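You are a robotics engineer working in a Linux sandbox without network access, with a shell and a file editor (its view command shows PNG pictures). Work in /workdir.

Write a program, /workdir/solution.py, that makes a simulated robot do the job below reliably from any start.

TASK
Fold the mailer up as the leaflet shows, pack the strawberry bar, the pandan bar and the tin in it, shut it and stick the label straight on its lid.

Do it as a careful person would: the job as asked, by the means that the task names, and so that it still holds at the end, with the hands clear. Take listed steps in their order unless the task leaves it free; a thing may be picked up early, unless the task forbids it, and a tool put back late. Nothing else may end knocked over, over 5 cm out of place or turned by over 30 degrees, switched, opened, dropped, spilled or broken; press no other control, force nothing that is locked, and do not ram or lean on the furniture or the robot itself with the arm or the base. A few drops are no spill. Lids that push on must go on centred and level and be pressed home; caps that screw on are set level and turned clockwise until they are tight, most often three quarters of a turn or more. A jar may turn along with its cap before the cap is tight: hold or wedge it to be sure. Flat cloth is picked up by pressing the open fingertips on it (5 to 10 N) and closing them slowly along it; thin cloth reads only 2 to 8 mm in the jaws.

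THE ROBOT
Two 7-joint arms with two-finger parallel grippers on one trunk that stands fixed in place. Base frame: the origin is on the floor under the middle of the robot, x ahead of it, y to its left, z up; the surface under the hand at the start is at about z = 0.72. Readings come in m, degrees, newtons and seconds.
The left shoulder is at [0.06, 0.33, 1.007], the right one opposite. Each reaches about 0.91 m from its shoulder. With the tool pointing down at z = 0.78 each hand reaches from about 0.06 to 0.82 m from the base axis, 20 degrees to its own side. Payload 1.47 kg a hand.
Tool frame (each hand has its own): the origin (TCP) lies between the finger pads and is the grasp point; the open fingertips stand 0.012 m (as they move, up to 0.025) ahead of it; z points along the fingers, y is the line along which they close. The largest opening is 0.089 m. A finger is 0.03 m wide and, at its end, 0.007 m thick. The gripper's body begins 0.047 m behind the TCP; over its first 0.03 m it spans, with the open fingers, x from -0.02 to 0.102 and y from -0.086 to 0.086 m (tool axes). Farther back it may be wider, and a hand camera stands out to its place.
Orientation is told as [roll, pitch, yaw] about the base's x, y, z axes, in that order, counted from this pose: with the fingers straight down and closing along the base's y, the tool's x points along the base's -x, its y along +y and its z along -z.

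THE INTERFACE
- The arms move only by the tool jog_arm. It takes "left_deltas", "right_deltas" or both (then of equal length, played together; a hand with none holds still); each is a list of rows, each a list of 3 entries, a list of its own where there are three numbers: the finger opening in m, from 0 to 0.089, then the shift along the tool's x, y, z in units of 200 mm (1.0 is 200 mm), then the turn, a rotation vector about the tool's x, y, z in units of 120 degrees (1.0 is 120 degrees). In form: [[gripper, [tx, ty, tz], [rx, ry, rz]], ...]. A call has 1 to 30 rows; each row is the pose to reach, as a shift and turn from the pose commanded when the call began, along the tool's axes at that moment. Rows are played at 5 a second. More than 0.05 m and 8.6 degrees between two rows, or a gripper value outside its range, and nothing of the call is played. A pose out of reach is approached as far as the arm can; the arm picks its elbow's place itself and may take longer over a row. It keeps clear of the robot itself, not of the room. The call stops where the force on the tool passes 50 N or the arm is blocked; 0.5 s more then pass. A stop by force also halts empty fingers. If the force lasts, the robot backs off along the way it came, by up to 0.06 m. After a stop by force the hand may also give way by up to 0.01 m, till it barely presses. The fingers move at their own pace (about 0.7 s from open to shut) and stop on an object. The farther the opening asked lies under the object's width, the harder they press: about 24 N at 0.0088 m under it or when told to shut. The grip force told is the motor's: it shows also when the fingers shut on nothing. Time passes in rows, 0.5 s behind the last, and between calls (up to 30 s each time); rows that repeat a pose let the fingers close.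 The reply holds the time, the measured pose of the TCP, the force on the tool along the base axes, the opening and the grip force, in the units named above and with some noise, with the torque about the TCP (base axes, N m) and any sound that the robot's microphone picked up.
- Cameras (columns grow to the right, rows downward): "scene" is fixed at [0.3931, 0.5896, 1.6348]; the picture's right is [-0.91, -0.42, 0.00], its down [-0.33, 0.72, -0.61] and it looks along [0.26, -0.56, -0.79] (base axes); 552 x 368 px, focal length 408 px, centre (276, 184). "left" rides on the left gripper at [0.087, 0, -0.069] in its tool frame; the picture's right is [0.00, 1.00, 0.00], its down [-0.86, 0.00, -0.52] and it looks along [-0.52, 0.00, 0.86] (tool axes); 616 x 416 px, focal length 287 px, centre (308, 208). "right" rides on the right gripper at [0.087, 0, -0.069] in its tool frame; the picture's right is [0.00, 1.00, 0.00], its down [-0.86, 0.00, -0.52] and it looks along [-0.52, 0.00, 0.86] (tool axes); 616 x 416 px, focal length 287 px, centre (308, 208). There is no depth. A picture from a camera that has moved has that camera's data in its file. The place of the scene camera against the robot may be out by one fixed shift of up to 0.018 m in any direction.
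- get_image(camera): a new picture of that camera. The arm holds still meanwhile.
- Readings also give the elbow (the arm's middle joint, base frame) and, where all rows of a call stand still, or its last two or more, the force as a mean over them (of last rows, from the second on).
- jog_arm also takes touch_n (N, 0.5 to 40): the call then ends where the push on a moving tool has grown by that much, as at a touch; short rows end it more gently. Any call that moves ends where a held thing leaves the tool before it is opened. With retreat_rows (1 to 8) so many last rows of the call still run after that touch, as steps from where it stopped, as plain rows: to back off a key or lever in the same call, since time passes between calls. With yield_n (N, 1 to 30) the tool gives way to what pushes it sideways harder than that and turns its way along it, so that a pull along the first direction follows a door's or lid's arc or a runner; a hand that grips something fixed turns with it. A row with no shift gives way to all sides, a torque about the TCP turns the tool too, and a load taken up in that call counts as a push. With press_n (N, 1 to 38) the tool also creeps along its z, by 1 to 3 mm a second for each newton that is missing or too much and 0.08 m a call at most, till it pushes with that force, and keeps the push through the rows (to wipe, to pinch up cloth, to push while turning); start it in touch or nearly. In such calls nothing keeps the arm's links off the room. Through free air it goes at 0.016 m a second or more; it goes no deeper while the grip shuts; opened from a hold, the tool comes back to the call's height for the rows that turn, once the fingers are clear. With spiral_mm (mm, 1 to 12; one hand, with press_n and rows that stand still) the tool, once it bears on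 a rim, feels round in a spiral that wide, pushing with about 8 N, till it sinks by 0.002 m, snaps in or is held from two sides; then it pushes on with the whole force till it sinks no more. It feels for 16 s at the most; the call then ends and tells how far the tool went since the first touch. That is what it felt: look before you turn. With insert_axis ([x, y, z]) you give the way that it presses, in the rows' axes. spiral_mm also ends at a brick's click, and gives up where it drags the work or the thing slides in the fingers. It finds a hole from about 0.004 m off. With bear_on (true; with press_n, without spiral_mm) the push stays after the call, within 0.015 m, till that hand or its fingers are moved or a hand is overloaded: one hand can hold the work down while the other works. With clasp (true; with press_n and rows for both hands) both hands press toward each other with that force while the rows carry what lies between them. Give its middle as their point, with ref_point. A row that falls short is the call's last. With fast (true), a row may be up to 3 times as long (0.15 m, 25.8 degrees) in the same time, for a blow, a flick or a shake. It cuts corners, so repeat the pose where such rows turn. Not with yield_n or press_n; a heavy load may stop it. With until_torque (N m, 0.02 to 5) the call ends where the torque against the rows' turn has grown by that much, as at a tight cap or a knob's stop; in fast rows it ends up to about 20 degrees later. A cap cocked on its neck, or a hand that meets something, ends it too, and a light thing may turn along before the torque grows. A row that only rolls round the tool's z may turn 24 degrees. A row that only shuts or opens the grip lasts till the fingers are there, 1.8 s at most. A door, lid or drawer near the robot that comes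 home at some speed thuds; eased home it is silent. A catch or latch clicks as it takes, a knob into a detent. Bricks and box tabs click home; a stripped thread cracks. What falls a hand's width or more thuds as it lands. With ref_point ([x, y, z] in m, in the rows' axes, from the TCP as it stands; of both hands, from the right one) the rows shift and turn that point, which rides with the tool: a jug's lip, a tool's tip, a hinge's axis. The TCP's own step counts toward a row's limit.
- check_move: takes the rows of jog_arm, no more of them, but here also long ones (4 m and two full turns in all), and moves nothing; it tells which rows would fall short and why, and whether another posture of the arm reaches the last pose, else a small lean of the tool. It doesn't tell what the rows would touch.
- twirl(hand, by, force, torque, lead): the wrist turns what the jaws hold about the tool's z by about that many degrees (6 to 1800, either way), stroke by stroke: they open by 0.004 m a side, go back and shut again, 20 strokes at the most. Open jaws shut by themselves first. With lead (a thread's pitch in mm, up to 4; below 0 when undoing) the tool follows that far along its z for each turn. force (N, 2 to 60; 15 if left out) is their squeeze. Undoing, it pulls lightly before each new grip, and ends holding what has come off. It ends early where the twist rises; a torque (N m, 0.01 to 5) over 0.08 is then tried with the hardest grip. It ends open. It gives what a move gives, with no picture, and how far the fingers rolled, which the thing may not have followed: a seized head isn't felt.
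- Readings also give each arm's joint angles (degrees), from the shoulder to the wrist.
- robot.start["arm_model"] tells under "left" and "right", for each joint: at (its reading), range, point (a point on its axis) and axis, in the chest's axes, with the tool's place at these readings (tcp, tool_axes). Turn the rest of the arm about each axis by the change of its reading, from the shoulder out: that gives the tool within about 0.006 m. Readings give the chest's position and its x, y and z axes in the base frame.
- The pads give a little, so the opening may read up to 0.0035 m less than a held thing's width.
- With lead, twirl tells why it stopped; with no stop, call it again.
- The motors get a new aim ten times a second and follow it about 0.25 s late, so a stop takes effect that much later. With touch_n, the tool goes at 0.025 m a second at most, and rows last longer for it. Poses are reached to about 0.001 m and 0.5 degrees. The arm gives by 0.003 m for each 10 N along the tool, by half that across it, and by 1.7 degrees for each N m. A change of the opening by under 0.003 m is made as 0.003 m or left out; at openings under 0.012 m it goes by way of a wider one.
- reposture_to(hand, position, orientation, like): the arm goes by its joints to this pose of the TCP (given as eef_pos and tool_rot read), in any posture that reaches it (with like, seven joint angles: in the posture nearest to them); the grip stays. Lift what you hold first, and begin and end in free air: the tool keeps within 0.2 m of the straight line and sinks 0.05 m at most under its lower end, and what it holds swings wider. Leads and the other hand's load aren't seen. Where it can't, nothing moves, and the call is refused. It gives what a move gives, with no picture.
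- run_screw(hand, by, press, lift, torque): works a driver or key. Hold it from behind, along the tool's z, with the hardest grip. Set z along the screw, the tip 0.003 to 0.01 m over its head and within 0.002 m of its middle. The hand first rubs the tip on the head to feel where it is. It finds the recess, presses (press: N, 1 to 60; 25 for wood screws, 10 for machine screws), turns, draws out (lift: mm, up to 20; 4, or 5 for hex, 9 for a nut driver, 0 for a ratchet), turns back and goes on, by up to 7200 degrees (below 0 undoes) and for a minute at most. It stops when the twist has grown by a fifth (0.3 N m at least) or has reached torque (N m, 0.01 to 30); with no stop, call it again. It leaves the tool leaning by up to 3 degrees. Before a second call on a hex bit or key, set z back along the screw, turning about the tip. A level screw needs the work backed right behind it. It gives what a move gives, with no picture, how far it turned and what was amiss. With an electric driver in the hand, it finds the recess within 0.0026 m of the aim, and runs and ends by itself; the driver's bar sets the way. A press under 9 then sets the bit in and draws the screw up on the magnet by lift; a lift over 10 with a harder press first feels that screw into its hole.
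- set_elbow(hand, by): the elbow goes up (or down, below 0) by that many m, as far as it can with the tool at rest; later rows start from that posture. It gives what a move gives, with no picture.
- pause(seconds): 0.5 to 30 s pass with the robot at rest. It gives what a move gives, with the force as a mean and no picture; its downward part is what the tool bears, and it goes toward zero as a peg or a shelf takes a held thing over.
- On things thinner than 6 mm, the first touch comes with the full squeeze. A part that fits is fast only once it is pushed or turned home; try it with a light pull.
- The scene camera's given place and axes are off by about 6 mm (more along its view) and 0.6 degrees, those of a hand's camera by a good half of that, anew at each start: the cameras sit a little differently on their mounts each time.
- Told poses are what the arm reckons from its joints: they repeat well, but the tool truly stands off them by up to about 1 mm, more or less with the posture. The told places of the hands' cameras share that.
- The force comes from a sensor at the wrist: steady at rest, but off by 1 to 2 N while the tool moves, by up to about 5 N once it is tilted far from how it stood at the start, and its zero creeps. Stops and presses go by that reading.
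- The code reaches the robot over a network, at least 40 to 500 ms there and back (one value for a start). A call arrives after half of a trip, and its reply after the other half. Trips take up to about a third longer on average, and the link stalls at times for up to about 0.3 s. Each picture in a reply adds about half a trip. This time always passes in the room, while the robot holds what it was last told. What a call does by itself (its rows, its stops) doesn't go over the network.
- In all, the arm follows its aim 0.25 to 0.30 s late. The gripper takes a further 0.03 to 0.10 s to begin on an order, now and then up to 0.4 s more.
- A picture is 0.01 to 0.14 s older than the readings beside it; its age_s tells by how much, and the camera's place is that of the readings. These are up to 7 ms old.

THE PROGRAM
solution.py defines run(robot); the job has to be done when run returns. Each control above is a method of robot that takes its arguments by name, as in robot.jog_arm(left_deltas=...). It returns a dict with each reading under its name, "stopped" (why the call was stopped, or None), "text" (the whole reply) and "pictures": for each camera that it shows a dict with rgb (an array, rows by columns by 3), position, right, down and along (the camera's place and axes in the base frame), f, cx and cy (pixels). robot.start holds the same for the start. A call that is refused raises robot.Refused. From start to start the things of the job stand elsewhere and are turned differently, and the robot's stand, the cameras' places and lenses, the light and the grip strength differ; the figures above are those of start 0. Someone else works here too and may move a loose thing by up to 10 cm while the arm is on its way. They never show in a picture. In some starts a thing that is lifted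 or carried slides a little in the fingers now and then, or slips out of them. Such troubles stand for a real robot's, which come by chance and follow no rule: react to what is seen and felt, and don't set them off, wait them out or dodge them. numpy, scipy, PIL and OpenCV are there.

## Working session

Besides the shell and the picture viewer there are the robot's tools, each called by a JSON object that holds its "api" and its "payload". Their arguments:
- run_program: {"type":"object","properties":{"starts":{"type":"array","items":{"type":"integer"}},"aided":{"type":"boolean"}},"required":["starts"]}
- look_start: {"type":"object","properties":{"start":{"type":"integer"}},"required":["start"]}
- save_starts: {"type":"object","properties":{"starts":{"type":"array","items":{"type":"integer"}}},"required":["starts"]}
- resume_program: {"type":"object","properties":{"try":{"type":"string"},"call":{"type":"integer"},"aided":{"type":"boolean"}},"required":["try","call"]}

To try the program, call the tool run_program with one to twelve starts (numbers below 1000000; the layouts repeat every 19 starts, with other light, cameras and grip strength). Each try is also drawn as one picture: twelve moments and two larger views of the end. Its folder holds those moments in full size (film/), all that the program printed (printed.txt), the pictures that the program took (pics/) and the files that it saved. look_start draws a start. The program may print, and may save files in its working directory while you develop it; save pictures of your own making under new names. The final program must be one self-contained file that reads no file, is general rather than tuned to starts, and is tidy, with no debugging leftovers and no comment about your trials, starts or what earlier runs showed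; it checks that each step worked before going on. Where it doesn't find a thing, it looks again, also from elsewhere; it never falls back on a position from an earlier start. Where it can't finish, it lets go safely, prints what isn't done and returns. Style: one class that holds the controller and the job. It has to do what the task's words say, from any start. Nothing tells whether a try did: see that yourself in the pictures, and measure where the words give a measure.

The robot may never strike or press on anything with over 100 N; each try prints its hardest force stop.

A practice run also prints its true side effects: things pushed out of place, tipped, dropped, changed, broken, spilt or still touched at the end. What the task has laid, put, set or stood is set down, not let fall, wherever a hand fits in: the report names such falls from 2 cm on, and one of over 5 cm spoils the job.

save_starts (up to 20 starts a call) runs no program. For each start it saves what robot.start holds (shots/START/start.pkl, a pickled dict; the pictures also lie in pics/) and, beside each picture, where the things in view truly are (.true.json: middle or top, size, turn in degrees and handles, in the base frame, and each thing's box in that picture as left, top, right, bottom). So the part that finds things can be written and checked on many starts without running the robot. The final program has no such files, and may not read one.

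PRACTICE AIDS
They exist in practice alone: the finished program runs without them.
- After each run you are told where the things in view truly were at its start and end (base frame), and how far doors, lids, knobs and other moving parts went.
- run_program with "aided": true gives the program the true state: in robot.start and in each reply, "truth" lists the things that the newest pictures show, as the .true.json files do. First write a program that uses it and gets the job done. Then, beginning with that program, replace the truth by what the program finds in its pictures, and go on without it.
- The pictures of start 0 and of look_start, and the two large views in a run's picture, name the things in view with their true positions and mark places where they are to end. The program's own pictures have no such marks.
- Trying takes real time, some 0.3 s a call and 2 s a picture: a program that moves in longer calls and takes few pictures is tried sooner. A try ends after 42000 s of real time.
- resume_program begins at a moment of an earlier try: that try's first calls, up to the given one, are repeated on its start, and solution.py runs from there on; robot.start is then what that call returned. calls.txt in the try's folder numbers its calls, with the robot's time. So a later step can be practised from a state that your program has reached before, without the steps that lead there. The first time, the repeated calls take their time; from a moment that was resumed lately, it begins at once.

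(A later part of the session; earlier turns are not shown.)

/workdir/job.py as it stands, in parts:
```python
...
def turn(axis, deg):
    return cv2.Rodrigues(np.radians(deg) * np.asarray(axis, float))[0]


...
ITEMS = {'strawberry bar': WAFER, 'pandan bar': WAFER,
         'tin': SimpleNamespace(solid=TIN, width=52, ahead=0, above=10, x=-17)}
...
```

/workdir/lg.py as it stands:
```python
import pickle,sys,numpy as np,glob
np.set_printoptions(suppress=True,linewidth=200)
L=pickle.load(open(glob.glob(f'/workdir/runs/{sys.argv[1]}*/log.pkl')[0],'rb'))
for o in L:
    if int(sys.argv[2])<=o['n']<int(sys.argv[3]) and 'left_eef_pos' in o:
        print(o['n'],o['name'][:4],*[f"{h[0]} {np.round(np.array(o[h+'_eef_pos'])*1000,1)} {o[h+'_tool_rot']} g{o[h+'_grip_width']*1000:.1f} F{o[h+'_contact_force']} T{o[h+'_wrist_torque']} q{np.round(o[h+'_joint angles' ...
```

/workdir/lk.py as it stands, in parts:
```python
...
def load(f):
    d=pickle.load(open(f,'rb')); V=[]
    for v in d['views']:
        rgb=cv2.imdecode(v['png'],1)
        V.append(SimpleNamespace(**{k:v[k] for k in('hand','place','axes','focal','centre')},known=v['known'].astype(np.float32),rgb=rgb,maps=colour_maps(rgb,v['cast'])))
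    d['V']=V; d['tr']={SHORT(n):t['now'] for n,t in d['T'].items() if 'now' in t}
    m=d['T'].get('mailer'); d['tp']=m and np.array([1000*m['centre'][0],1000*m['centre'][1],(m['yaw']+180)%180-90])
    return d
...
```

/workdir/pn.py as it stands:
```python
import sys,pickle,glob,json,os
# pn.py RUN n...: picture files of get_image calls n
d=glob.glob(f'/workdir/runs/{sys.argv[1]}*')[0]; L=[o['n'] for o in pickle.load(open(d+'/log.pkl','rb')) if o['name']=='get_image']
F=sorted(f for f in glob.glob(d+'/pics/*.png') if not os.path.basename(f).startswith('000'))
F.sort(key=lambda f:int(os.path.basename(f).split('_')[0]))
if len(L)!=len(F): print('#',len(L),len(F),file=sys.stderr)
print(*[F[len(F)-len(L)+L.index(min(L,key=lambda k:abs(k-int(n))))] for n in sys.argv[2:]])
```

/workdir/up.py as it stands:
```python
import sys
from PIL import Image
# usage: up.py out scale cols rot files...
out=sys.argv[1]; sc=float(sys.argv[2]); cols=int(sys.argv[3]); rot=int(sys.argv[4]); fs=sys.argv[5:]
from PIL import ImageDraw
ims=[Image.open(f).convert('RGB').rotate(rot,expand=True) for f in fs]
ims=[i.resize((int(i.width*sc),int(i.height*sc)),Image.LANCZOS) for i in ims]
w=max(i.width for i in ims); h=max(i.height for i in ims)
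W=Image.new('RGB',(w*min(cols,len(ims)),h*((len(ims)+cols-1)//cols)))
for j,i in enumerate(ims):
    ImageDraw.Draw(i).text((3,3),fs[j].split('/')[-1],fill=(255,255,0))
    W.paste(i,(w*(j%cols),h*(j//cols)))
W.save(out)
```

```bash
cd /workdir && cat > t30.py <<'E'
exec(open('job.py').read())
np.set_printoptions(suppress=True,precision=1)
import pickle,sys
L=pickle.load(open(f'runs/{sys.argv[1]}/log.pkl','rb')); T={}
for o in L:
    for t in o.get('truth') or []: T[t['name']]=t
    if int(sys.argv[2])<=o['n']<int(sys.argv[3]) and o.get('truth'):
        m=T['mailer']; yaw=(m['yaw']+180)%180-90; c=1000*np.array(m['centre']); c[2]=720
        R=turn(Z,-yaw)
        print(o['n'],o['name'],[(t['name'][:3],(R@(1000*np.array(t['centre'])-c)).round(1).tolist(),t['tilt']) for t in o['truth'] if t['name'] in ITEMS and abs((R@(1000*np.array(t['centre'])-c))[1])<100], 'right_eef_pos' in o and (R@(1000*np.array(o['right_eef_pos'])-c)).round(1), o.get('right_grip_width'), o.get('right_contact_force'))
E
python3 t30.py 072_start64 524 535; python3 t30.py 072_start64 552 560; grep -n "ITEMS\b.*=" -A4 old/c9/shape.py; sed -n 85,104p old/c9/pack.py; grep -E "pushed|down" runs/071_start58/trace.txt | tail
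```

```text
524 jog_arm [('str', [0.7, 8.5, 35.0], 1)] [-21.1   7.5  54.2] 0.042 [-0.6, 0.2, 0.3]
525 jog_arm [('str', [2.6, 9.1, 12.0], 0)] [-19.9   8.2  31.2] 0.042 [-0.3, 0.4, 0.2]
526 jog_arm [('str', [2.6, 9.1, 12.0], 0)] [-20.9   7.7  31.2] 0.048 [-0.6, 0.6, -0.1]
527 jog_arm [('str', [2.0, 54.7, 12.0], 0)] [-5.6 42.8 45.2] 0.048 [0.0, 0.6, 0.0]
528 jog_arm [('str', [2.0, 54.7, 12.0], 0)] [-5.5 40.7 48.4] 0.048 [0.1, 0.8, 0.0]
529 jog_arm [('str', [2.0, 54.7, 12.0], 0)] [-43.2   4.1 167.1] 0.048 [0.0, 0.7, 0.1]
530 jog_arm [('str', [2.0, 54.7, 12.0], 0)] [-42.9   4.1 329.3] 0.048 [-0.1, 0.5, 0.0]
531 reposture_to [('str', [2.0, 54.7, 12.0], 0)] [ -4.6  -0.5 341.3] 0.048 [-0.2, 0.7, -0.1]
532 jog_arm [('str', [2.0, 54.7, 12.0], 0)] [ -5.3   0.3 342.1] 0.0 [-0.5, 0.7, -0.4]
533 pause [('str', [2.0, 54.7, 12.0], 0)] [ -5.3   0.3 342.1] 0.0 [-0.5, 0.5, -0.3]
534 get_image [('str', [2.0, 54.7, 12.0], 0)] False None None
552 jog_arm [('str', [2.0, 54.7, 12.0], 0), ('pan', [2.2, -7.7, 34.0], 1)] [-21.5  -8.4  53.3] 0.042 [-0.4, 0.2, -0.5]
553 jog_arm [('str', [2.0, 54.7, 12.0], 0), ('pan', [1.9, -6.7, 12.0], 0)] [-20.9  -7.6  30.6] 0.042 [-0.6, -0.1, -0.3]
554 jog_arm [('str', [2.0, 54.7, 12.0], 0), ('pan', [1.9, -6.7, 12.0], 0)] [-20.9  -7.9  31.7] 0.048 [-0.8, 0.0, 0.0]
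555 jog_arm [('str', [2.0, 54.7, 12.0], 0), ('pan', [2.1, -54.5, 12.0], 0)] [ -5.6 -43.3  45.1] 0.048 [-1.0, 0.2, 0.1]
556 jog_arm [('str', [2.0, 54.7, 12.0], 0), ('pan', [2.1, -54.5, 12.0], 0)] [ -5.6 -40.7  48.6] 0.048 [-1.0, 0.1, -0.5]
557 jog_arm [('str', [2.0, 54.7, 12.0], 0), ('pan', [2.1, -54.5, 12.0], 0)] [-42.9  -4.8 168.1] 0.048 [-0.6, 0.4, 0.3]
558 jog_arm [('str', [2.0, 54.7, 12.0], 0), ('pan', [2.1, -54.5, 12.0], 0)] [-43.3  -4.6 330.1] 0.048 [-1.5, 0.2, -0.3]
559 reposture_to [('str', [2.0, 54.7, 12.0], 0), ('pan', [2.1, -54.5, 12.0], 0)] [ -5.4   0.1 341.8] 0.048 [-0.9, 0.1, -0.1]
119:ITEMS = {'tin': SimpleNamespace(solid=TIN, width=52, lean=-18, ahead=0, x=23, y=-5, last=-51),
120-         'strawberry bar': SimpleNamespace(solid=BAR, width=42, lean=-3, ahead=-20, x=2, y=8, last=52),
121-         'pandan bar': SimpleNamespace(solid=BAR, width=42, lean=-3, ahead=-20, x=2, y=1, last=1)}
122-
123-
        self.set_frame(self.place)
        down = opened(grip_on(thing, (thing.x, thing.y, 0), 3), thing.width - 3)
        entry = shifted(down, [-30, 0, 130])
        self.approach(hand, [entry, down])
        self.move(hand, entry, step=30, carrying=True, settle=1)
        self.check_grip(item)
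        if thing.solid is BAR:
            x, z, tip = self.slip(item, grip_on(thing, (0, 0, 0), 0))
            level = turn(Y, -np.clip(tip, -3, 14))
            down = down[0] - level @ [np.clip(x, -8, 14), 0, min(z, 2)], level @ down[1], down[2]
        self.move(hand, up(down, 82), up(down, 24), step=15, carrying=True)
        self.S('low', hand)
        at = self.touch(hand, up(down, -4), force=6, step=3) or down
        self.S(f'down {at[0][2] - down[0][2]:.1f}', hand)
        self.move(hand, opened(up(at, 0.5), thing.width + 6), settle=2)
        if thing.last != thing.y:
            self.push_aside(thing)
        here = self.aimed(hand)
        self.move(hand, shifted(here, -70 * here[1][:, 2]), shifted(here, [-30, 0, 60] - 70 * here[1][:, 2]), step=20)

302 pushed 6.0: F 10.7 -0.0 31.8 g 9/12 | back=88 Ri=94 Rtop=87
403 pushed 5.6: F 8.4 -0.4 42.2 g 9/12 | Li=86 Ltop=94 | -1 -0 3 -90.0 t1
451 down 1.2: F 1.2 -1.2 0.2 g 42/18 | 
453 pushed: F 1.6 -1.5 -0.4 g 48/0 | back=89
479 down 2.4: F 1.3 -1.4 -0.7 g 42/18 | 
481 pushed: F 1.1 -1.4 -0.4 g 48/0 | 
505 down 8.6: F 1.3 -1.3 0.1 g 52/16 | 
```

```bash
cd /workdir && python3 t30.py 072_start64 577 583; cat model.py | head -40
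```

```text
577 jog_arm [('str', [2.0, 54.7, 12.0], 0), ('pan', [2.1, -54.5, 12.0], 0)] [ -30.6 -220.3  123.5] 0.0521 [-0.4, 0.6, -0.2]
578 jog_arm [('str', [2.0, 54.7, 12.0], 0), ('pan', [2.1, -54.5, 12.0], 0), ('tin', [-16.8, 0.4, 40.0], 0)] [-17.6  -0.4  59.8] 0.0521 [-0.5, 0.6, -0.3]
579 jog_arm [('str', [1.7, 55.6, 12.0], 0), ('pan', [2.1, -54.5, 12.0], 0), ('tin', [-16.8, 0.4, 16.0], 0)] [-17.1  -0.2  35.5] 0.0521 [-0.3, 0.6, 0.5]
580 jog_arm [('str', [1.6, 59.8, 12.0], 0), ('pan', [2.3, -58.7, 12.0], 0), ('tin', [-16.8, 0.4, 15.0], 0)] [-17.2  -0.3  35.5] 0.0581 [-0.3, 0.5, 0.0]
581 jog_arm [('str', [1.6, 59.8, 12.0], 0), ('pan', [2.3, -58.7, 12.0], 0), ('tin', [-16.8, 0.4, 15.0], 0)] [-51.5  -0.1 165.8] 0.0581 [-0.8, 0.4, 0.5]
582 jog_arm [('str', [1.6, 59.8, 12.0], 0), ('pan', [2.3, -58.7, 12.0], 0), ('tin', [-16.8, 0.4, 15.0], 0)] [-51.2   0.6 329.2] 0.0581 [-0.3, 0.2, -0.1]
exec(open('/workdir/lib2.py').read())
import json,glob
def _mir(p): return [(x,-y) for x,y in p]
def _rect(x0,x1,y0,y1): return [(x0,y0),(x1,y0),(x1,y1),(x0,y1)]
PAN={'floor':(None,None,None,_rect(-56.4,56.4,-93,93)),
 'front':('floor',(-56.4,0),(0,1,0),_rect(-131,-56.4,-90,90)),
 'back':('floor',(56.4,0),(0,-1,0),_rect(56.4,131.7,-90,90)),
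 'lid':('back',(131.7,0),(0,-1,0),_rect(131.7,241.5,-82,82)),
 'tuck':('lid',(241.5,0),(0,-1,0),[(241.5,-77.5),(290,-77.5),(304,-71.5),(310,-57.5),(310,57.5),(304,71.5),(290,77.5),(241.5,77.5)])}
for S,s in (('L',1),('R',-1)):
    m=(lambda p:p) if s>0 else _mir; ax=(s,0,0)
    ear=[(58.5,89.8),(129,89.8),(127.5,117),(113.5,142),(58.5,142)]
    PAN[S+'be']=('back',(0,s*89.8),ax,m(ear)); PAN[S+'fe']=('front',(0,s*89.8),ax,m([(-x,y) for x,y in ear]))
    PAN[S+'o']=('floor',(0,s*93),ax,m(_rect(-57.5,57.5,93,168.4)))
    PAN[S+'t']=(S+'o',(0,s*168.4),ax,m(_rect(-54,54,168.4,175.2)))
    PAN[S+'i']=(S+'t',(0,s*175.2),ax,m([(-53.5,175.2),(53.5,175.2),(50.5,248.5),(-50.5,248.5)]))
    PAN[S+'w']=('lid',(0,s*81.8),ax,m([(134.5,81.8),(235,81.8),(212,147.5),(180,147.5),(160,130),(144,108)]))
def frames(A):
    T={}
    for n,(par,h,ax,poly) in PAN.items():
        if par is None: T[n]=(np.eye(3),np.zeros(3)); continue
        R,t=T[par]; Q=rot(ax,A.get(n,0)); c=np.array([*h,1.5]); T[n]=(R@Q,t+R@(c-Q@c))
    return T
def at(A,n,x,y,z=1.5):
    R,t=frames(A)[n]; return R@[x,y,z]+t
def poly_sd(poly,X):
    P=np.array(poly,float); E=np.roll(P,-1,0)-P; D=X[:,None,:]-P
    t=np.clip((D*E).sum(2)/(E*E).sum(1),0,1); d=np.linalg.norm(D-t[...,None]*E,axis=2).min(1)
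    cr=E[:,0]*D[...,1]-E[:,1]*D[...,0]; ins=(cr>0).all(1)|(cr<0).all(1)
    return np.where(ins,-d,d)
def hand_boxes(g):
    z=tipz(g); B={}
    for s in (1,-1):
        k='+' if s>0 else '-'; y=lambda a,b:sorted((s*a,s*b))
        B['tip'+k]=((-15.5,15.5),y(g/2,g/2+6.5),(z-11,z)); B['fin'+k]=((-16,16),y(g/2,g/2+12),(z-42,z-11))
        B['lnk'+k]=((-19,19),y(g/2+4,g/2+27),(z-56,z-38)); B['knu'+k]=((-19,19),y(max(0,g/2-12),50+g*.41),(min(z-76,-55),z-54))
    B['palm']=((-28,28),(-51,51),(-70,-47)); B['body']=((-38,38),(-51,51),(-150,-70))
    B['box']=((-60,-35),(-18,18),(-125,-85)); B['cam']=((72,112),(-20,20),(-103,-68)); B['stalk']=((38,85),(-6,6),(-140,-100))
    B['flange']=((-42,42),(-42,42),(-215,-150))
    return {k:np.array(v,float) for k,v in B.items()}
```

```bash
cd /workdir && python3 lg.py 072_start62 385 388 right | cut -c1-200; python3 lg.py 072_start64 236 239 left| cut -c1-200;  python3 lg.py 072_start64 311 322 left| cut -c1-200; python3 lg.py 072_start68 262 265 left| cut -c1-200; python3 lg.py 072_start70 250 253 left| cut -c1-200; grep -h -m1 "out of reach" runs/072_*/trace.txt; cat dry.py; sed -n 40,80p model.py; python3 -c "
import pickle,numpy as np
s=pickle.load(open('shots/0/start.pkl','rb')); print(s['arm_model']['left']['range'], np.round(s['arm_model']['left']['point'],3).tolist())"
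```

```text
385 jog_ r [ 402.4 -155.4 1050.3] [-45.0, -2.2, 173.7] g0.0 F[-0.1, -0.4, 0.2] T[0.01, -0.02, 0.01] q[ -1 -28   4 140  50  71  -9]
386 repo r [ 239.3 -119.1 1050. ] [-27.9, 12.2, 175.8] g0.0 F[0.2, -0.1, 0.4] T[-0.03, 0.02, 0.04] q[ 15 -71  15 158  36  70  18]
387 jog_ r [ 241.  -119.2  858.3] [-27.9, 12.0, 175.9] g0.0 F[0.0, -0.2, 0.2] T[-0.01, 0.0, 0.03] q[ 83 -99 -80 181 -90  70  86]
236 jog_ l [ 415.6  161.9 1050.6] [45.0, -2.2, -178.0] g0.0 F[0.4, 0.8, -0.5] T[-0.14, 0.01, -0.05] q[ -2 -22   3 135  48  74 -13]
237 repo l [ 250.7  138.1 1050.3] [27.9, 11.8, 179.9] g0.0 F[0.3, 0.5, -0.4] T[-0.1, 0.01, -0.04] q[  9 -69  12 157  37  75   7]
238 jog_ l [252.1 137.2 847.3] [28.0, 11.9, 180.0] g0.0 F[0.2, 0.5, -0.4] T[-0.09, 0.01, -0.04] q[  74 -101  -87  181  -90   70   72]
311 jog_ l [532.8  76.6 750.4] [44.1, -11.9, 175.5] g0.0 F[0.6, 0.6, -0.6] T[-0.13, 0.08, -0.04] q[  9  38   4 109  57  54 -30]
312 jog_ l [433.7 102.3 753.6] [44.3, -2.7, 176.7] g0.0 F[0.2, 0.7, -0.5] T[-0.15, 0.02, -0.02] q[  7  22   9 136  74  42 -53]
313 jog_ l [419.7  36.6 757. ] [45.5, -8.4, -170.3] g0.0 F[-0.3, 1.3, -0.4] T[-0.12, 0.04, -0.03] q[ 12  22  16 137  93  34 -47]
314 jog_ l [429.9 148.1 794.2] [44.8, -2.2, 177.8] g0.0 F[0.4, 0.8, -0.7] T[-0.18, 0.03, -0.04] q[  2  12   6 141  67  48 -50]
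315 jog_ l [ 430.3  147.2 1049.4] [44.9, -2.3, 177.7] g0.0 F[0.2, 0.5, -0.5] T[-0.13, 0.01, -0.02] q[  0 -17   3 130  48  75 -15]
316 repo l [ 264.8  136.3 1050.2] [27.8, 11.8, 175.6] g0.0 F[0.5, 0.5, -0.3] T[-0.1, 0.03, -0.04] q[ 14 -62   8 156  33  70   5]
317 jog_ l [260.9  91.1 752.3] [28.1, 12.1, 175.9] g0.0 F[0.4, 0.4, -0.4] T[-0.1, 0.03, -0.05] q[ 111  -62 -110  166 -123   31  104]
318 jog_ l [366.4 101.6 755.9] [29.3, 1.1, -177.9] g0.0 F[1.6, 2.4, -0.3] T[-0.07, 0.04, 0.0] q[ 116  -59 -111  150  -84   24   77]
319 jog_ l [369.6  38.6 759. ] [33.5, -23.5, -153.4] g0.0 F[1.1, 1.0, 0.0] T[-0.11, 0.01, -0.02] q[ 128  -64 -117  144  -76   14  104]
320 jog_ l [376.7 146.8 796.8] [30.2, -2.0, -175.6] g0.0 F[0.6, 0.6, -0.3] T[-0.12, 0.07, -0.05] q[ 99 -62 -99 154 -66  33  61]
321 jog_ l [376.7 146.7 796.7] [30.2, -2.0, -175.6] g0.0 F[0.6, 0.7, -0.3] T[-0.13, 0.08, -0.05] q[ 99 -62 -99 154 -66  33  61]
262 jog_ l [ 427.1  198.6 1050.8] [44.7, -2.0, -177.9] g0.0 F[-0.5, -0.4, -0.7] T[-0.01, -0.06, 0.06] q[ -8 -20   3 132  47  78 -17]
263 repo l [ 262.5  174.6 1049.7] [28.0, 12.0, -179.8] g0.0 F[-0.6, -0.7, -0.2] T[0.09, -0.08, 0.05] q[  6 -69   6 158  33  76   2]
264 jog_ l [262.9 174.2 860.6] [28.0, 12.0, 179.8] g0.0 F[-0.6, -0.3, 0.0] T[0.05, -0.08, 0.05] q[  62 -115  -86  181  -83   85   61]
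250 jog_ l [ 431.8  196.3 1049.6] [45.0, -2.1, 177.7] g0.0 F[-1.6, -3.6, 4.5] T[0.87, -0.22, 0.16] q[ -7 -16   2 129  46  81 -20]
251 repo l [ 264.9  184.3 1049.8] [28.2, 12.1, 175.6] g0.0 F[-0.9, -2.4, 3.0] T[0.55, -0.05, 0.13] q[  8 -66   2 157  30  77  -2]
252 jog_ l [264.9 183.7 842.8] [28.3, 12.0, 175.5] g0.0 F[-0.8, -2.4, 3.5] T[0.58, -0.03, 0.12] q[  56 -103  -90  181  -82   74   50]
  !387 right hand out of reach, approached as far as the arm can: row 5 (row 5: the arm would meet the robot's body; short by 0.026 m and 0.0 degrees)
  !238 left hand out of reach, approached as far as the arm can: row 5 (row 5: the arm would meet the robot's body; short by 0.015 m and 0.0 degrees)
  !264 left hand out of reach, approached as far as the arm can: row 5 (row 5: joint 2, 4 at its end (1 is at the shoulder); short by 0.028 m and 0.0 degrees)
  !252 left hand out of reach, approached as far as the arm can: row 5 (row 5: the arm would meet the robot's body; short by 0.011 m and 0.0 degrees)
exec(open('/workdir/model.py').read())
exec(open('/workdir/job.py').read())
rep=lambda *a:0
class FakeRobot:
    def __init__(s,i): s.start=pickle.load(open(f'/workdir/shots/{i}/start.pkl','rb'))
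class Dry(Job):
    def __init__(s):
        Job.__init__(s,FakeRobot(8)); s.rec=[]; s.paths=[]
    def S(s,*a): pass
    def pic(s,*a): pass
    def park(s,h): s.aim[h]=s.to_base(pose([0,500*(1 if h==s.near else -1),400],tool(0)))
    def approach(s,h,path,height=CLEAR):
        over=up(path[0],max(0,height-path[0][0][2])); s.aim[h]=s.to_base(opened(over,0)); s.paths.append((h,[over,*path]))
    def move(s,hand,*path,other=None,**k):
        paths={hand:path}
        if other: paths[HANDS[hand=='left']]=other
        for h,r in s.rows(paths,15,8).items():
            s.rec+=[(h,s.to_frame(p)) for p in r]; s.aim[h]=r[-1]
        return True
    def touch(s,h,goal,**k): s.move(h,up(goal,6)); return up(goal,6)
    def bear(s,*a,**k): pass
    def actual(s,h): return s.aimed(h)
    def force(s,h): return np.array([0,0,3.])
    def compliance(s,h): return 0.1*np.eye(3)
def ears(c): pin=c.pin_floor(); c.move(c.far,up(pin,8)); c.hold_down(c.far,pin,22); c.fold_ear(1); c.fold_ear(-1); c.leave_floor()
STG={'back':lambda c:c.raise_back(),'back2':lambda c:c.crease_back(),'front':lambda c:c.raise_front(),'front2':lambda c:c.crease_front(),'ears':ears,'side':lambda c:c.fold_side(),
 'wing':lambda c:(c.fold_wing(156),c.let_go_tuck()),'tuck':lambda c:(c.crease_tuck(),c.tuck_in())}
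def record(name):
    c=Dry(); c.set_frame((400,0,0)); STG[name](c); return c
    return {k:np.array(v,float) for k,v in B.items()}
def box_pts(b,step):
    ax=[np.linspace(lo,hi,max(2,int(np.ceil((hi-lo)/step))+1)) for lo,hi in b]
    G=np.stack(np.meshgrid(*ax,indexing='ij'),-1).reshape(-1,3)
    return G[((G==b[:,0])|(G==b[:,1])).any(1)]
_hp={}
def hand_pts(g):
    g=round(g)
    if g not in _hp:
        L=[(k,box_pts(b,5 if k[:3] in('tip','fin') else 10)) for k,b in hand_boxes(g).items()]
        _hp[g]=(np.vstack([p for _,p in L]),np.array(sum([[k]*len(p) for k,p in L],[])))
    return _hp[g]
def box_sd(b,X):
    q=np.maximum(b[:,0]-X,X-b[:,1]); return np.linalg.norm(np.maximum(q,0),axis=1)+np.minimum(q.max(1),0)
def hand_sd(P,X,skip=()):
    Y=(X-P[0])@P[1]; best=(1e9,'')
    for k,b in hand_boxes(P[2]).items():
        if k[:3] not in skip: best=min(best,(box_sd(b,Y).min(),k))
    return best
_pp={}
def pan_pts(n):
    if n not in _pp:
        P=np.array(PAN[n][3],float); G=np.stack(np.meshgrid(np.arange(P[:,0].min(),P[:,0].max(),6),np.arange(P[:,1].min(),P[:,1].max(),6)),-1).reshape(-1,2)
        G=G[poly_sd(P,G)<0]; E=[np.linspace(a,b,int(np.linalg.norm(b-a)/3)+2) for a,b in zip(P,np.roll(P,-1,0))]
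        G=np.vstack([G]+E); _pp[n]=np.c_[G,np.full(len(G),1.5)]
    return _pp[n]
def clear(P,A,other=None,contact=(),lim=8):
    """list of (clearance,what) below lim"""
    out=[]; T=frames(A); H,names=hand_pts(P[2]); X=H@P[1].T+P[0]
    for n,(R,t) in T.items():
        d,k=hand_sd(P,pan_pts(n)@R.T+t,('tip','fin') if n in contact else ())
        if d-1.5<lim and not(n not in contact and k[:3]=='tip' and abs(R[2,2])>.999 and t[2]<1 and d>-1): out.append((round(d-1.5),k+'/'+n))
    m=np.array([k[:3] not in('tip','fin') for k in names]); i=np.argmin(np.where(m,X[:,2],1e9))
    if X[i,2]<lim+3: out.append((round(X[i,2]),names[i]+'/table'))
    if other is not None:
        d,k=hand_sd(other,X)
        if d<lim+15: out.append((round(d),'other '+k))
    return sorted(out)
def layouts():
    L={}
    for i in range(19):
[[-175.0, 175.0], [-116.0, 118.0], [-175.0, 175.0], [-3.0, 181.0], [-175.0, 175.0], [-95.0, 178.0], [-175.0, 175.0]] [[0.06, 0.33, 0.0], [0.06, 0.33, 0.0], [0.03, 0.356, 0.29], [0.075, 0.331, 0.297], [0.381, 0.158, 0.295], [0.381, 0.158, 0.295], [0.447, 0.12, 0.198]]
```

```bash
cd /workdir && sed -n 80,100p model.py; python3 lg.py 072_start62 120 128 left | cut -c1-220; ls shots/5 shots/5/pics; python3 - <<'E'
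import json,glob,numpy as np
for i in range(19):
    T={}
    for f in glob.glob(f'shots/{i}/pics/*.true.json'):
        d=json.load(open(f)); d=d['things'] if isinstance(d,dict) else d
        for t in d: T[t['name']]=t
    g=lambda n:([round(1000*v) for v in T[n]['centre'][:2]]+[round(T[n]['yaw'])]) if n in T else None
    print(i,g('mailer'),g('label feeder'),g('sample board'))
print([n for n in T if not n.startswith('mailer')])
E
```

```text
    for i in range(19):
        T={}
        for f in glob.glob(f'/workdir/shots/{i}/pics/*.true.json'):
            for t in json.load(open(f))['things']: T[t['name']]=t
        L[i]=T
    return L
def draw(items,views=((-60,25),(0,0),(-90,0),(0,90)),sc=0.9,size=(400,330),ctr=(0,0,80)):
    """items: (angles, [hand poses]); one row of views each"""
    rows=[]
    for A,Hs,*tag in items:
        F=[]
        for n,(R,t) in frames(A).items(): F.append((np.c_[np.array(PAN[n][3]),np.full(len(PAN[n][3]),1.5)]@R.T+t,(190,150,100)))
        for j,P in enumerate(Hs):
            for k,b in hand_boxes(P[2]).items():
                for a in range(3):
                    for e in (0,1):
                        u,v=[i for i in range(3) if i!=a]; q=np.zeros((4,3)); q[:,a]=b[a,e]; q[:,u]=b[u,[0,1,1,0]]; q[:,v]=b[v,[0,0,1,1]]
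                        F.append((q@P[1].T+P[0],(90,90,90) if k in('cam','stalk') else [(120,160,230),(230,130,130)][j]))
        ims=[]
        for az,el in views:
            V=np.array([[0,-1,0],[0,0,-1],[1,0,0]])@rot('y',-el)@rot('z',-az); im=np.full((size[1],size[0],3),255,np.uint8); zb=np.full(im.shape[:2],1e9)
120 jog_ l [315.3 216.  750.4] [-16.2, -21.1, -22.3] g0.0 F[2.2, 0.5, 7.4] T[0.17, 0.08, 0.0] q[  6  -4  19 167 107  17  75]
121 jog_ l [315.3 216.  750.3] [-16.3, -21.2, -22.3] g0.0 F[2.5, -1.2, 7.9] T[0.12, 0.08, 0.0] q[  6  -4  19 167 107  17  75]
122 jog_ l [315.3 216.  750.2] [-16.4, -21.2, -22.3] g0.0 F[1.7, -1.0, 11.8] T[0.13, 0.14, -0.01] q[  6  -4  19 167 107  18  75]
123 jog_ l [315.2 216.  750.8] [-16.4, -21.2, -22.3] g0.0 F[0.0, -1.0, 2.6] T[0.13, 0.13, -0.01] q[  6  -4  19 167 107  18  75]
124 jog_ l [315.4 216.  750.1] [-16.5, -20.9, -22.2] g0.0 F[2.1, -1.1, 12.2] T[0.1, 0.17, 0.0] q[  6  -4  19 167 106  18  76]
125 jog_ l [315.4 216.  750.1] [-16.4, -21.0, -22.2] g0.0 F[2.1, -1.0, 11.8] T[0.09, 0.17, -0.01] q[  6  -4  19 167 107  18  76]
126 jog_ l [315.4 216.  750.1] [-16.4, -21.0, -22.2] g0.0 F[2.1, -1.1, 11.8] T[0.1, 0.16, -0.01] q[  6  -4  19 167 107  18  76]
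127 jog_ l [330.1 201.8 750.5] [-16.4, -20.2, -21.7] g0.0 F[0.7, -2.9, 3.9] T[0.03, 0.1, 0.0] q[  7  -1  20 164 106  15  79]
shots/5:
pics
start.pkl

shots/5/pics:
000_left.json
000_left.png
000_left.true.json
000_right.json
000_right.png
000_right.true.json
000_scene.json
000_scene.png
000_scene.true.json
0 [498, 5, -72] None [678, -271, -119]
1 [372, -25, -97] None [568, -335, -100]
2 [453, 88, -94] [686, 390, -113] None
3 [424, 41, -94] [568, 303, -101] None
4 [377, -13, -76] [601, 257, -106] [557, -307, -98]
5 [388, 100, -88] [597, 340, -107] None
6 [401, 29, -77] None [489, -322, -86]
7 [419, 91, -111] [599, 373, -74] [565, -231, 85]
8 [415, 62, -90] [586, 343, -88] None
9 [451, 27, -72] None None
10 [504, 124, -88] None None
11 [407, 73, -91] None [559, -227, -80]
12 [405, 82, -79] None [598, -201, -102]
13 [346, 150, -83] None [566, -113, -91]
14 [524, 162, -120] [770, 387, -89] None
15 [376, 30, -63] None None
16 [560, 16, -87] [723, 315, -120] None
17 [467, 7, -112] None [649, -339, -72]
18 [390, 7, -82] None [576, -288, 83]
['strawberry bar', 'pandan bar', 'tin', 'label', 'sample board']
```

```bash
cd /workdir && python3 lg.py 072_start62 125 128 right | cut -c1-220; python3 - <<'E'
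import pickle
L=pickle.load(open('runs/072_start62/log.pkl','rb'))
for o in L:
    if o['n']==127: print(o['text'][:900]); print([(t['name'],t['centre'],t.get('tilt')) for t in o['truth']][:12])
E
python3 up.py v/a.png 2 1 0 $(python3 pn.py 072_start62 128)
```

```text
125 jog_ r [379.7 -98.2 750.1] [16.1, -21.0, 45.5] g0.0 F[1.2, 0.9, 9.8] T[0.0, 0.01, 0.0] q[ 21  12  13 148  78  18  90]
126 jog_ r [379.7 -98.2 750. ] [16.1, -21.0, 45.5] g0.0 F[1.1, 1.1, 10.8] T[-0.03, 0.04, 0.0] q[ 21  12  13 148  78  18  90]
127 jog_ r [ 394.4 -113.5  750.8] [16.9, -20.7, 45.8] g0.0 F[-0.6, -1.3, 3.0] T[-0.08, 0.03, 0.01] q[ 19  12  11 147  73  21  91]
time_s: 263.5
left_eef_pos: [0.3301, 0.2018, 0.7505]
left_tool_rot: [-16.4, -20.2, -21.7]
left_contact_force: [0.7, -2.9, 3.9]
left_wrist_torque: [0.03, 0.1, 0.0]
left_grip_width: 0.0
left_finger_force: 22.2
left_joint angles: [6.8, -1.1, 20.3, 163.6, 105.6, 15.4, 79.3]
left_elbow: [0.1009, 0.307, 1.301]
right_eef_pos: [0.3944, -0.1135, 0.7508]
right_tool_rot: [16.9, -20.7, 45.8]
right_contact_force: [-0.6, -1.3, 3.0]
right_wrist_torque: [-0.08, 0.03, 0.01]
right_grip_width: 0.0
right_finger_force: 22.1
right_joint angles: [18.8, 12.1, 10.6, 146.8, 72.8, 20.8, 90.9]
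right_elbow: [0.1631, -0.2851, 1.283]
left joints allow a turn about the tool's z of: [250.0, -90.0]
right joints allow a turn about the tool's z of: [80.0, -360.0]
chest position: [-0.0002, -0.0001, 1.007]
chest axes: [[1.0, 0.0, 0.0002], [0.0, 1.0, 0.0], [-0.0002, 0.0, 1.0]]
stops so far: 1, the hardest at 50 N
stopped in rTraceback (most recent call last):
  File "<stdin>", line 4, in <module>
KeyError: 'centre'
```

View /workdir/v/a.png

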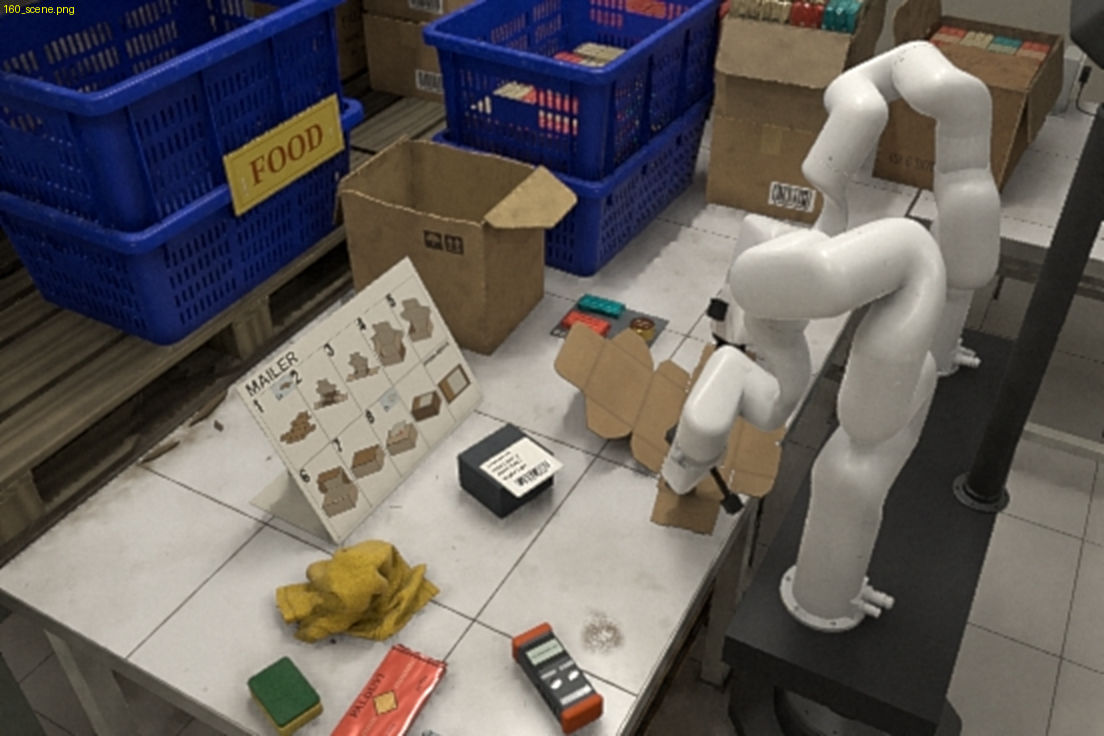

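```bash
cd /workdir && cat > lay.py <<'E'
import pickle,glob,json,re,numpy as np
L={}
for i in range(19):
    T={}
    for f in glob.glob(f'/workdir/shots/{i}/pics/*.true.json'):
        for t in json.load(open(f))['things']: T[t['name']]=t
    L[i]=T
E={}
for d in sorted(glob.glob('/workdir/runs/*_start*')):
    i=int(d.split('start')[1])%19
    try: s=pickle.load(open(d+'/state_back.pkl','rb'))
    except Exception: continue
    if s.get('edge'): E[i]=(s['edge'],s['board'],s['label'])
    for n,t in s['T'].items(): L[i].setdefault(n,t)
out={}
for i,T in L.items():
    c=lambda n:1000*np.array(T[n]['centre'][:2])
    m=np.r_[c('mailer'),(T['mailer']['yaw']+180)%180-90]
    lab=np.r_[c('label'),T['label']['yaw']+90] if 'label' in T else None
    b=np.r_[c('sample board'),T['sample board']['yaw']%180] if 'sample board' in T else None
    e=E.get(i,(None,)*3); b=b if b is not None else e[1]
    items={n:np.r_[c(n),T[n]['yaw']] for n in('strawberry bar','pandan bar','tin') if n in T}
    out[i]=dict(place=m,label=lab,board=b,edge=e[0],items=items)
    print(i,m.round(),lab is not None and (lab-[*m[:2],0]).round(),b is not None and (b-[*m[:2],0]).round(),e[0],len(items), e[0] and round(m[0]-e[0]))
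pickle.dump(out,open('/workdir/lay.pkl','wb'))
E
python3 lay.py
```

```text
0 [498.   5.  18.] [215. 305.  11.] [ 180. -276.   61.] 383.25687371936783 3 115
1 [372. -25.  -7.] [172. 270.  -3.] [ 196. -310.   80.] 231.65285045670743 3 140
2 [453.  88.  -4.] [199. 317. -23.] [ 230. -284.   96.] 332.45886530191416 3 121
3 [424.  41.  -4.] [108. 270. -11.] [ 145. -374.  178.] 234.25744625071326 3 190
4 [377. -13.  14.] [189. 280. -16.] [ 180. -294.   82.] None 3 None
5 [388. 100.   2.] [174. 251. -17.] [ 260. -244.    0.] 232.23965448026473 3 156
6 [401.  29.  13.] [182. 267.  -7.] [  88. -351.   94.] None 3 None
7 [419.  91. -21.] [145. 272.  16.] [ 146. -322.   85.] 232.62035130017313 3 186
8 [415.  62.   0.] [134. 280.   2.] [ 132. -372.  172.] 232.4977180720374 3 183
9 [451.  27.  18.] [211. 367.  -7.] False None 3 None
10 [504. 124.   2.] [170. 240.  22.] False None 3 None
11 [407.  73.  -1.] [184. 305.   7.] [ 152. -300.  100.] 282.65502692897365 3 124
12 [405.  82.  11.] [232. 283.  24.] [ 193. -283.   78.] None 3 None
13 [346. 150.   7.] [191. 290.  13.] [ 220. -263.   89.] 233.9164331847864 3 112
14 [524. 162. -30.] [209. 224.   1.] [ 186. -332.   97.] 383.1417679781904 3 141
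15 [376.  30.  27.] [160. 303.  18.] False None 3 None
16 [560.  16.   3.] [131. 317. -30.] [ 169. -255.   90.] 381.2850966436797 3 179
17 [467.   7. -22.] [172. 342.  -3.] [ 182. -346.  108.] None 3 None
18 [390.   7.   8.] [238. 367. -15.] [ 186. -295.   83.] None 3 None
```

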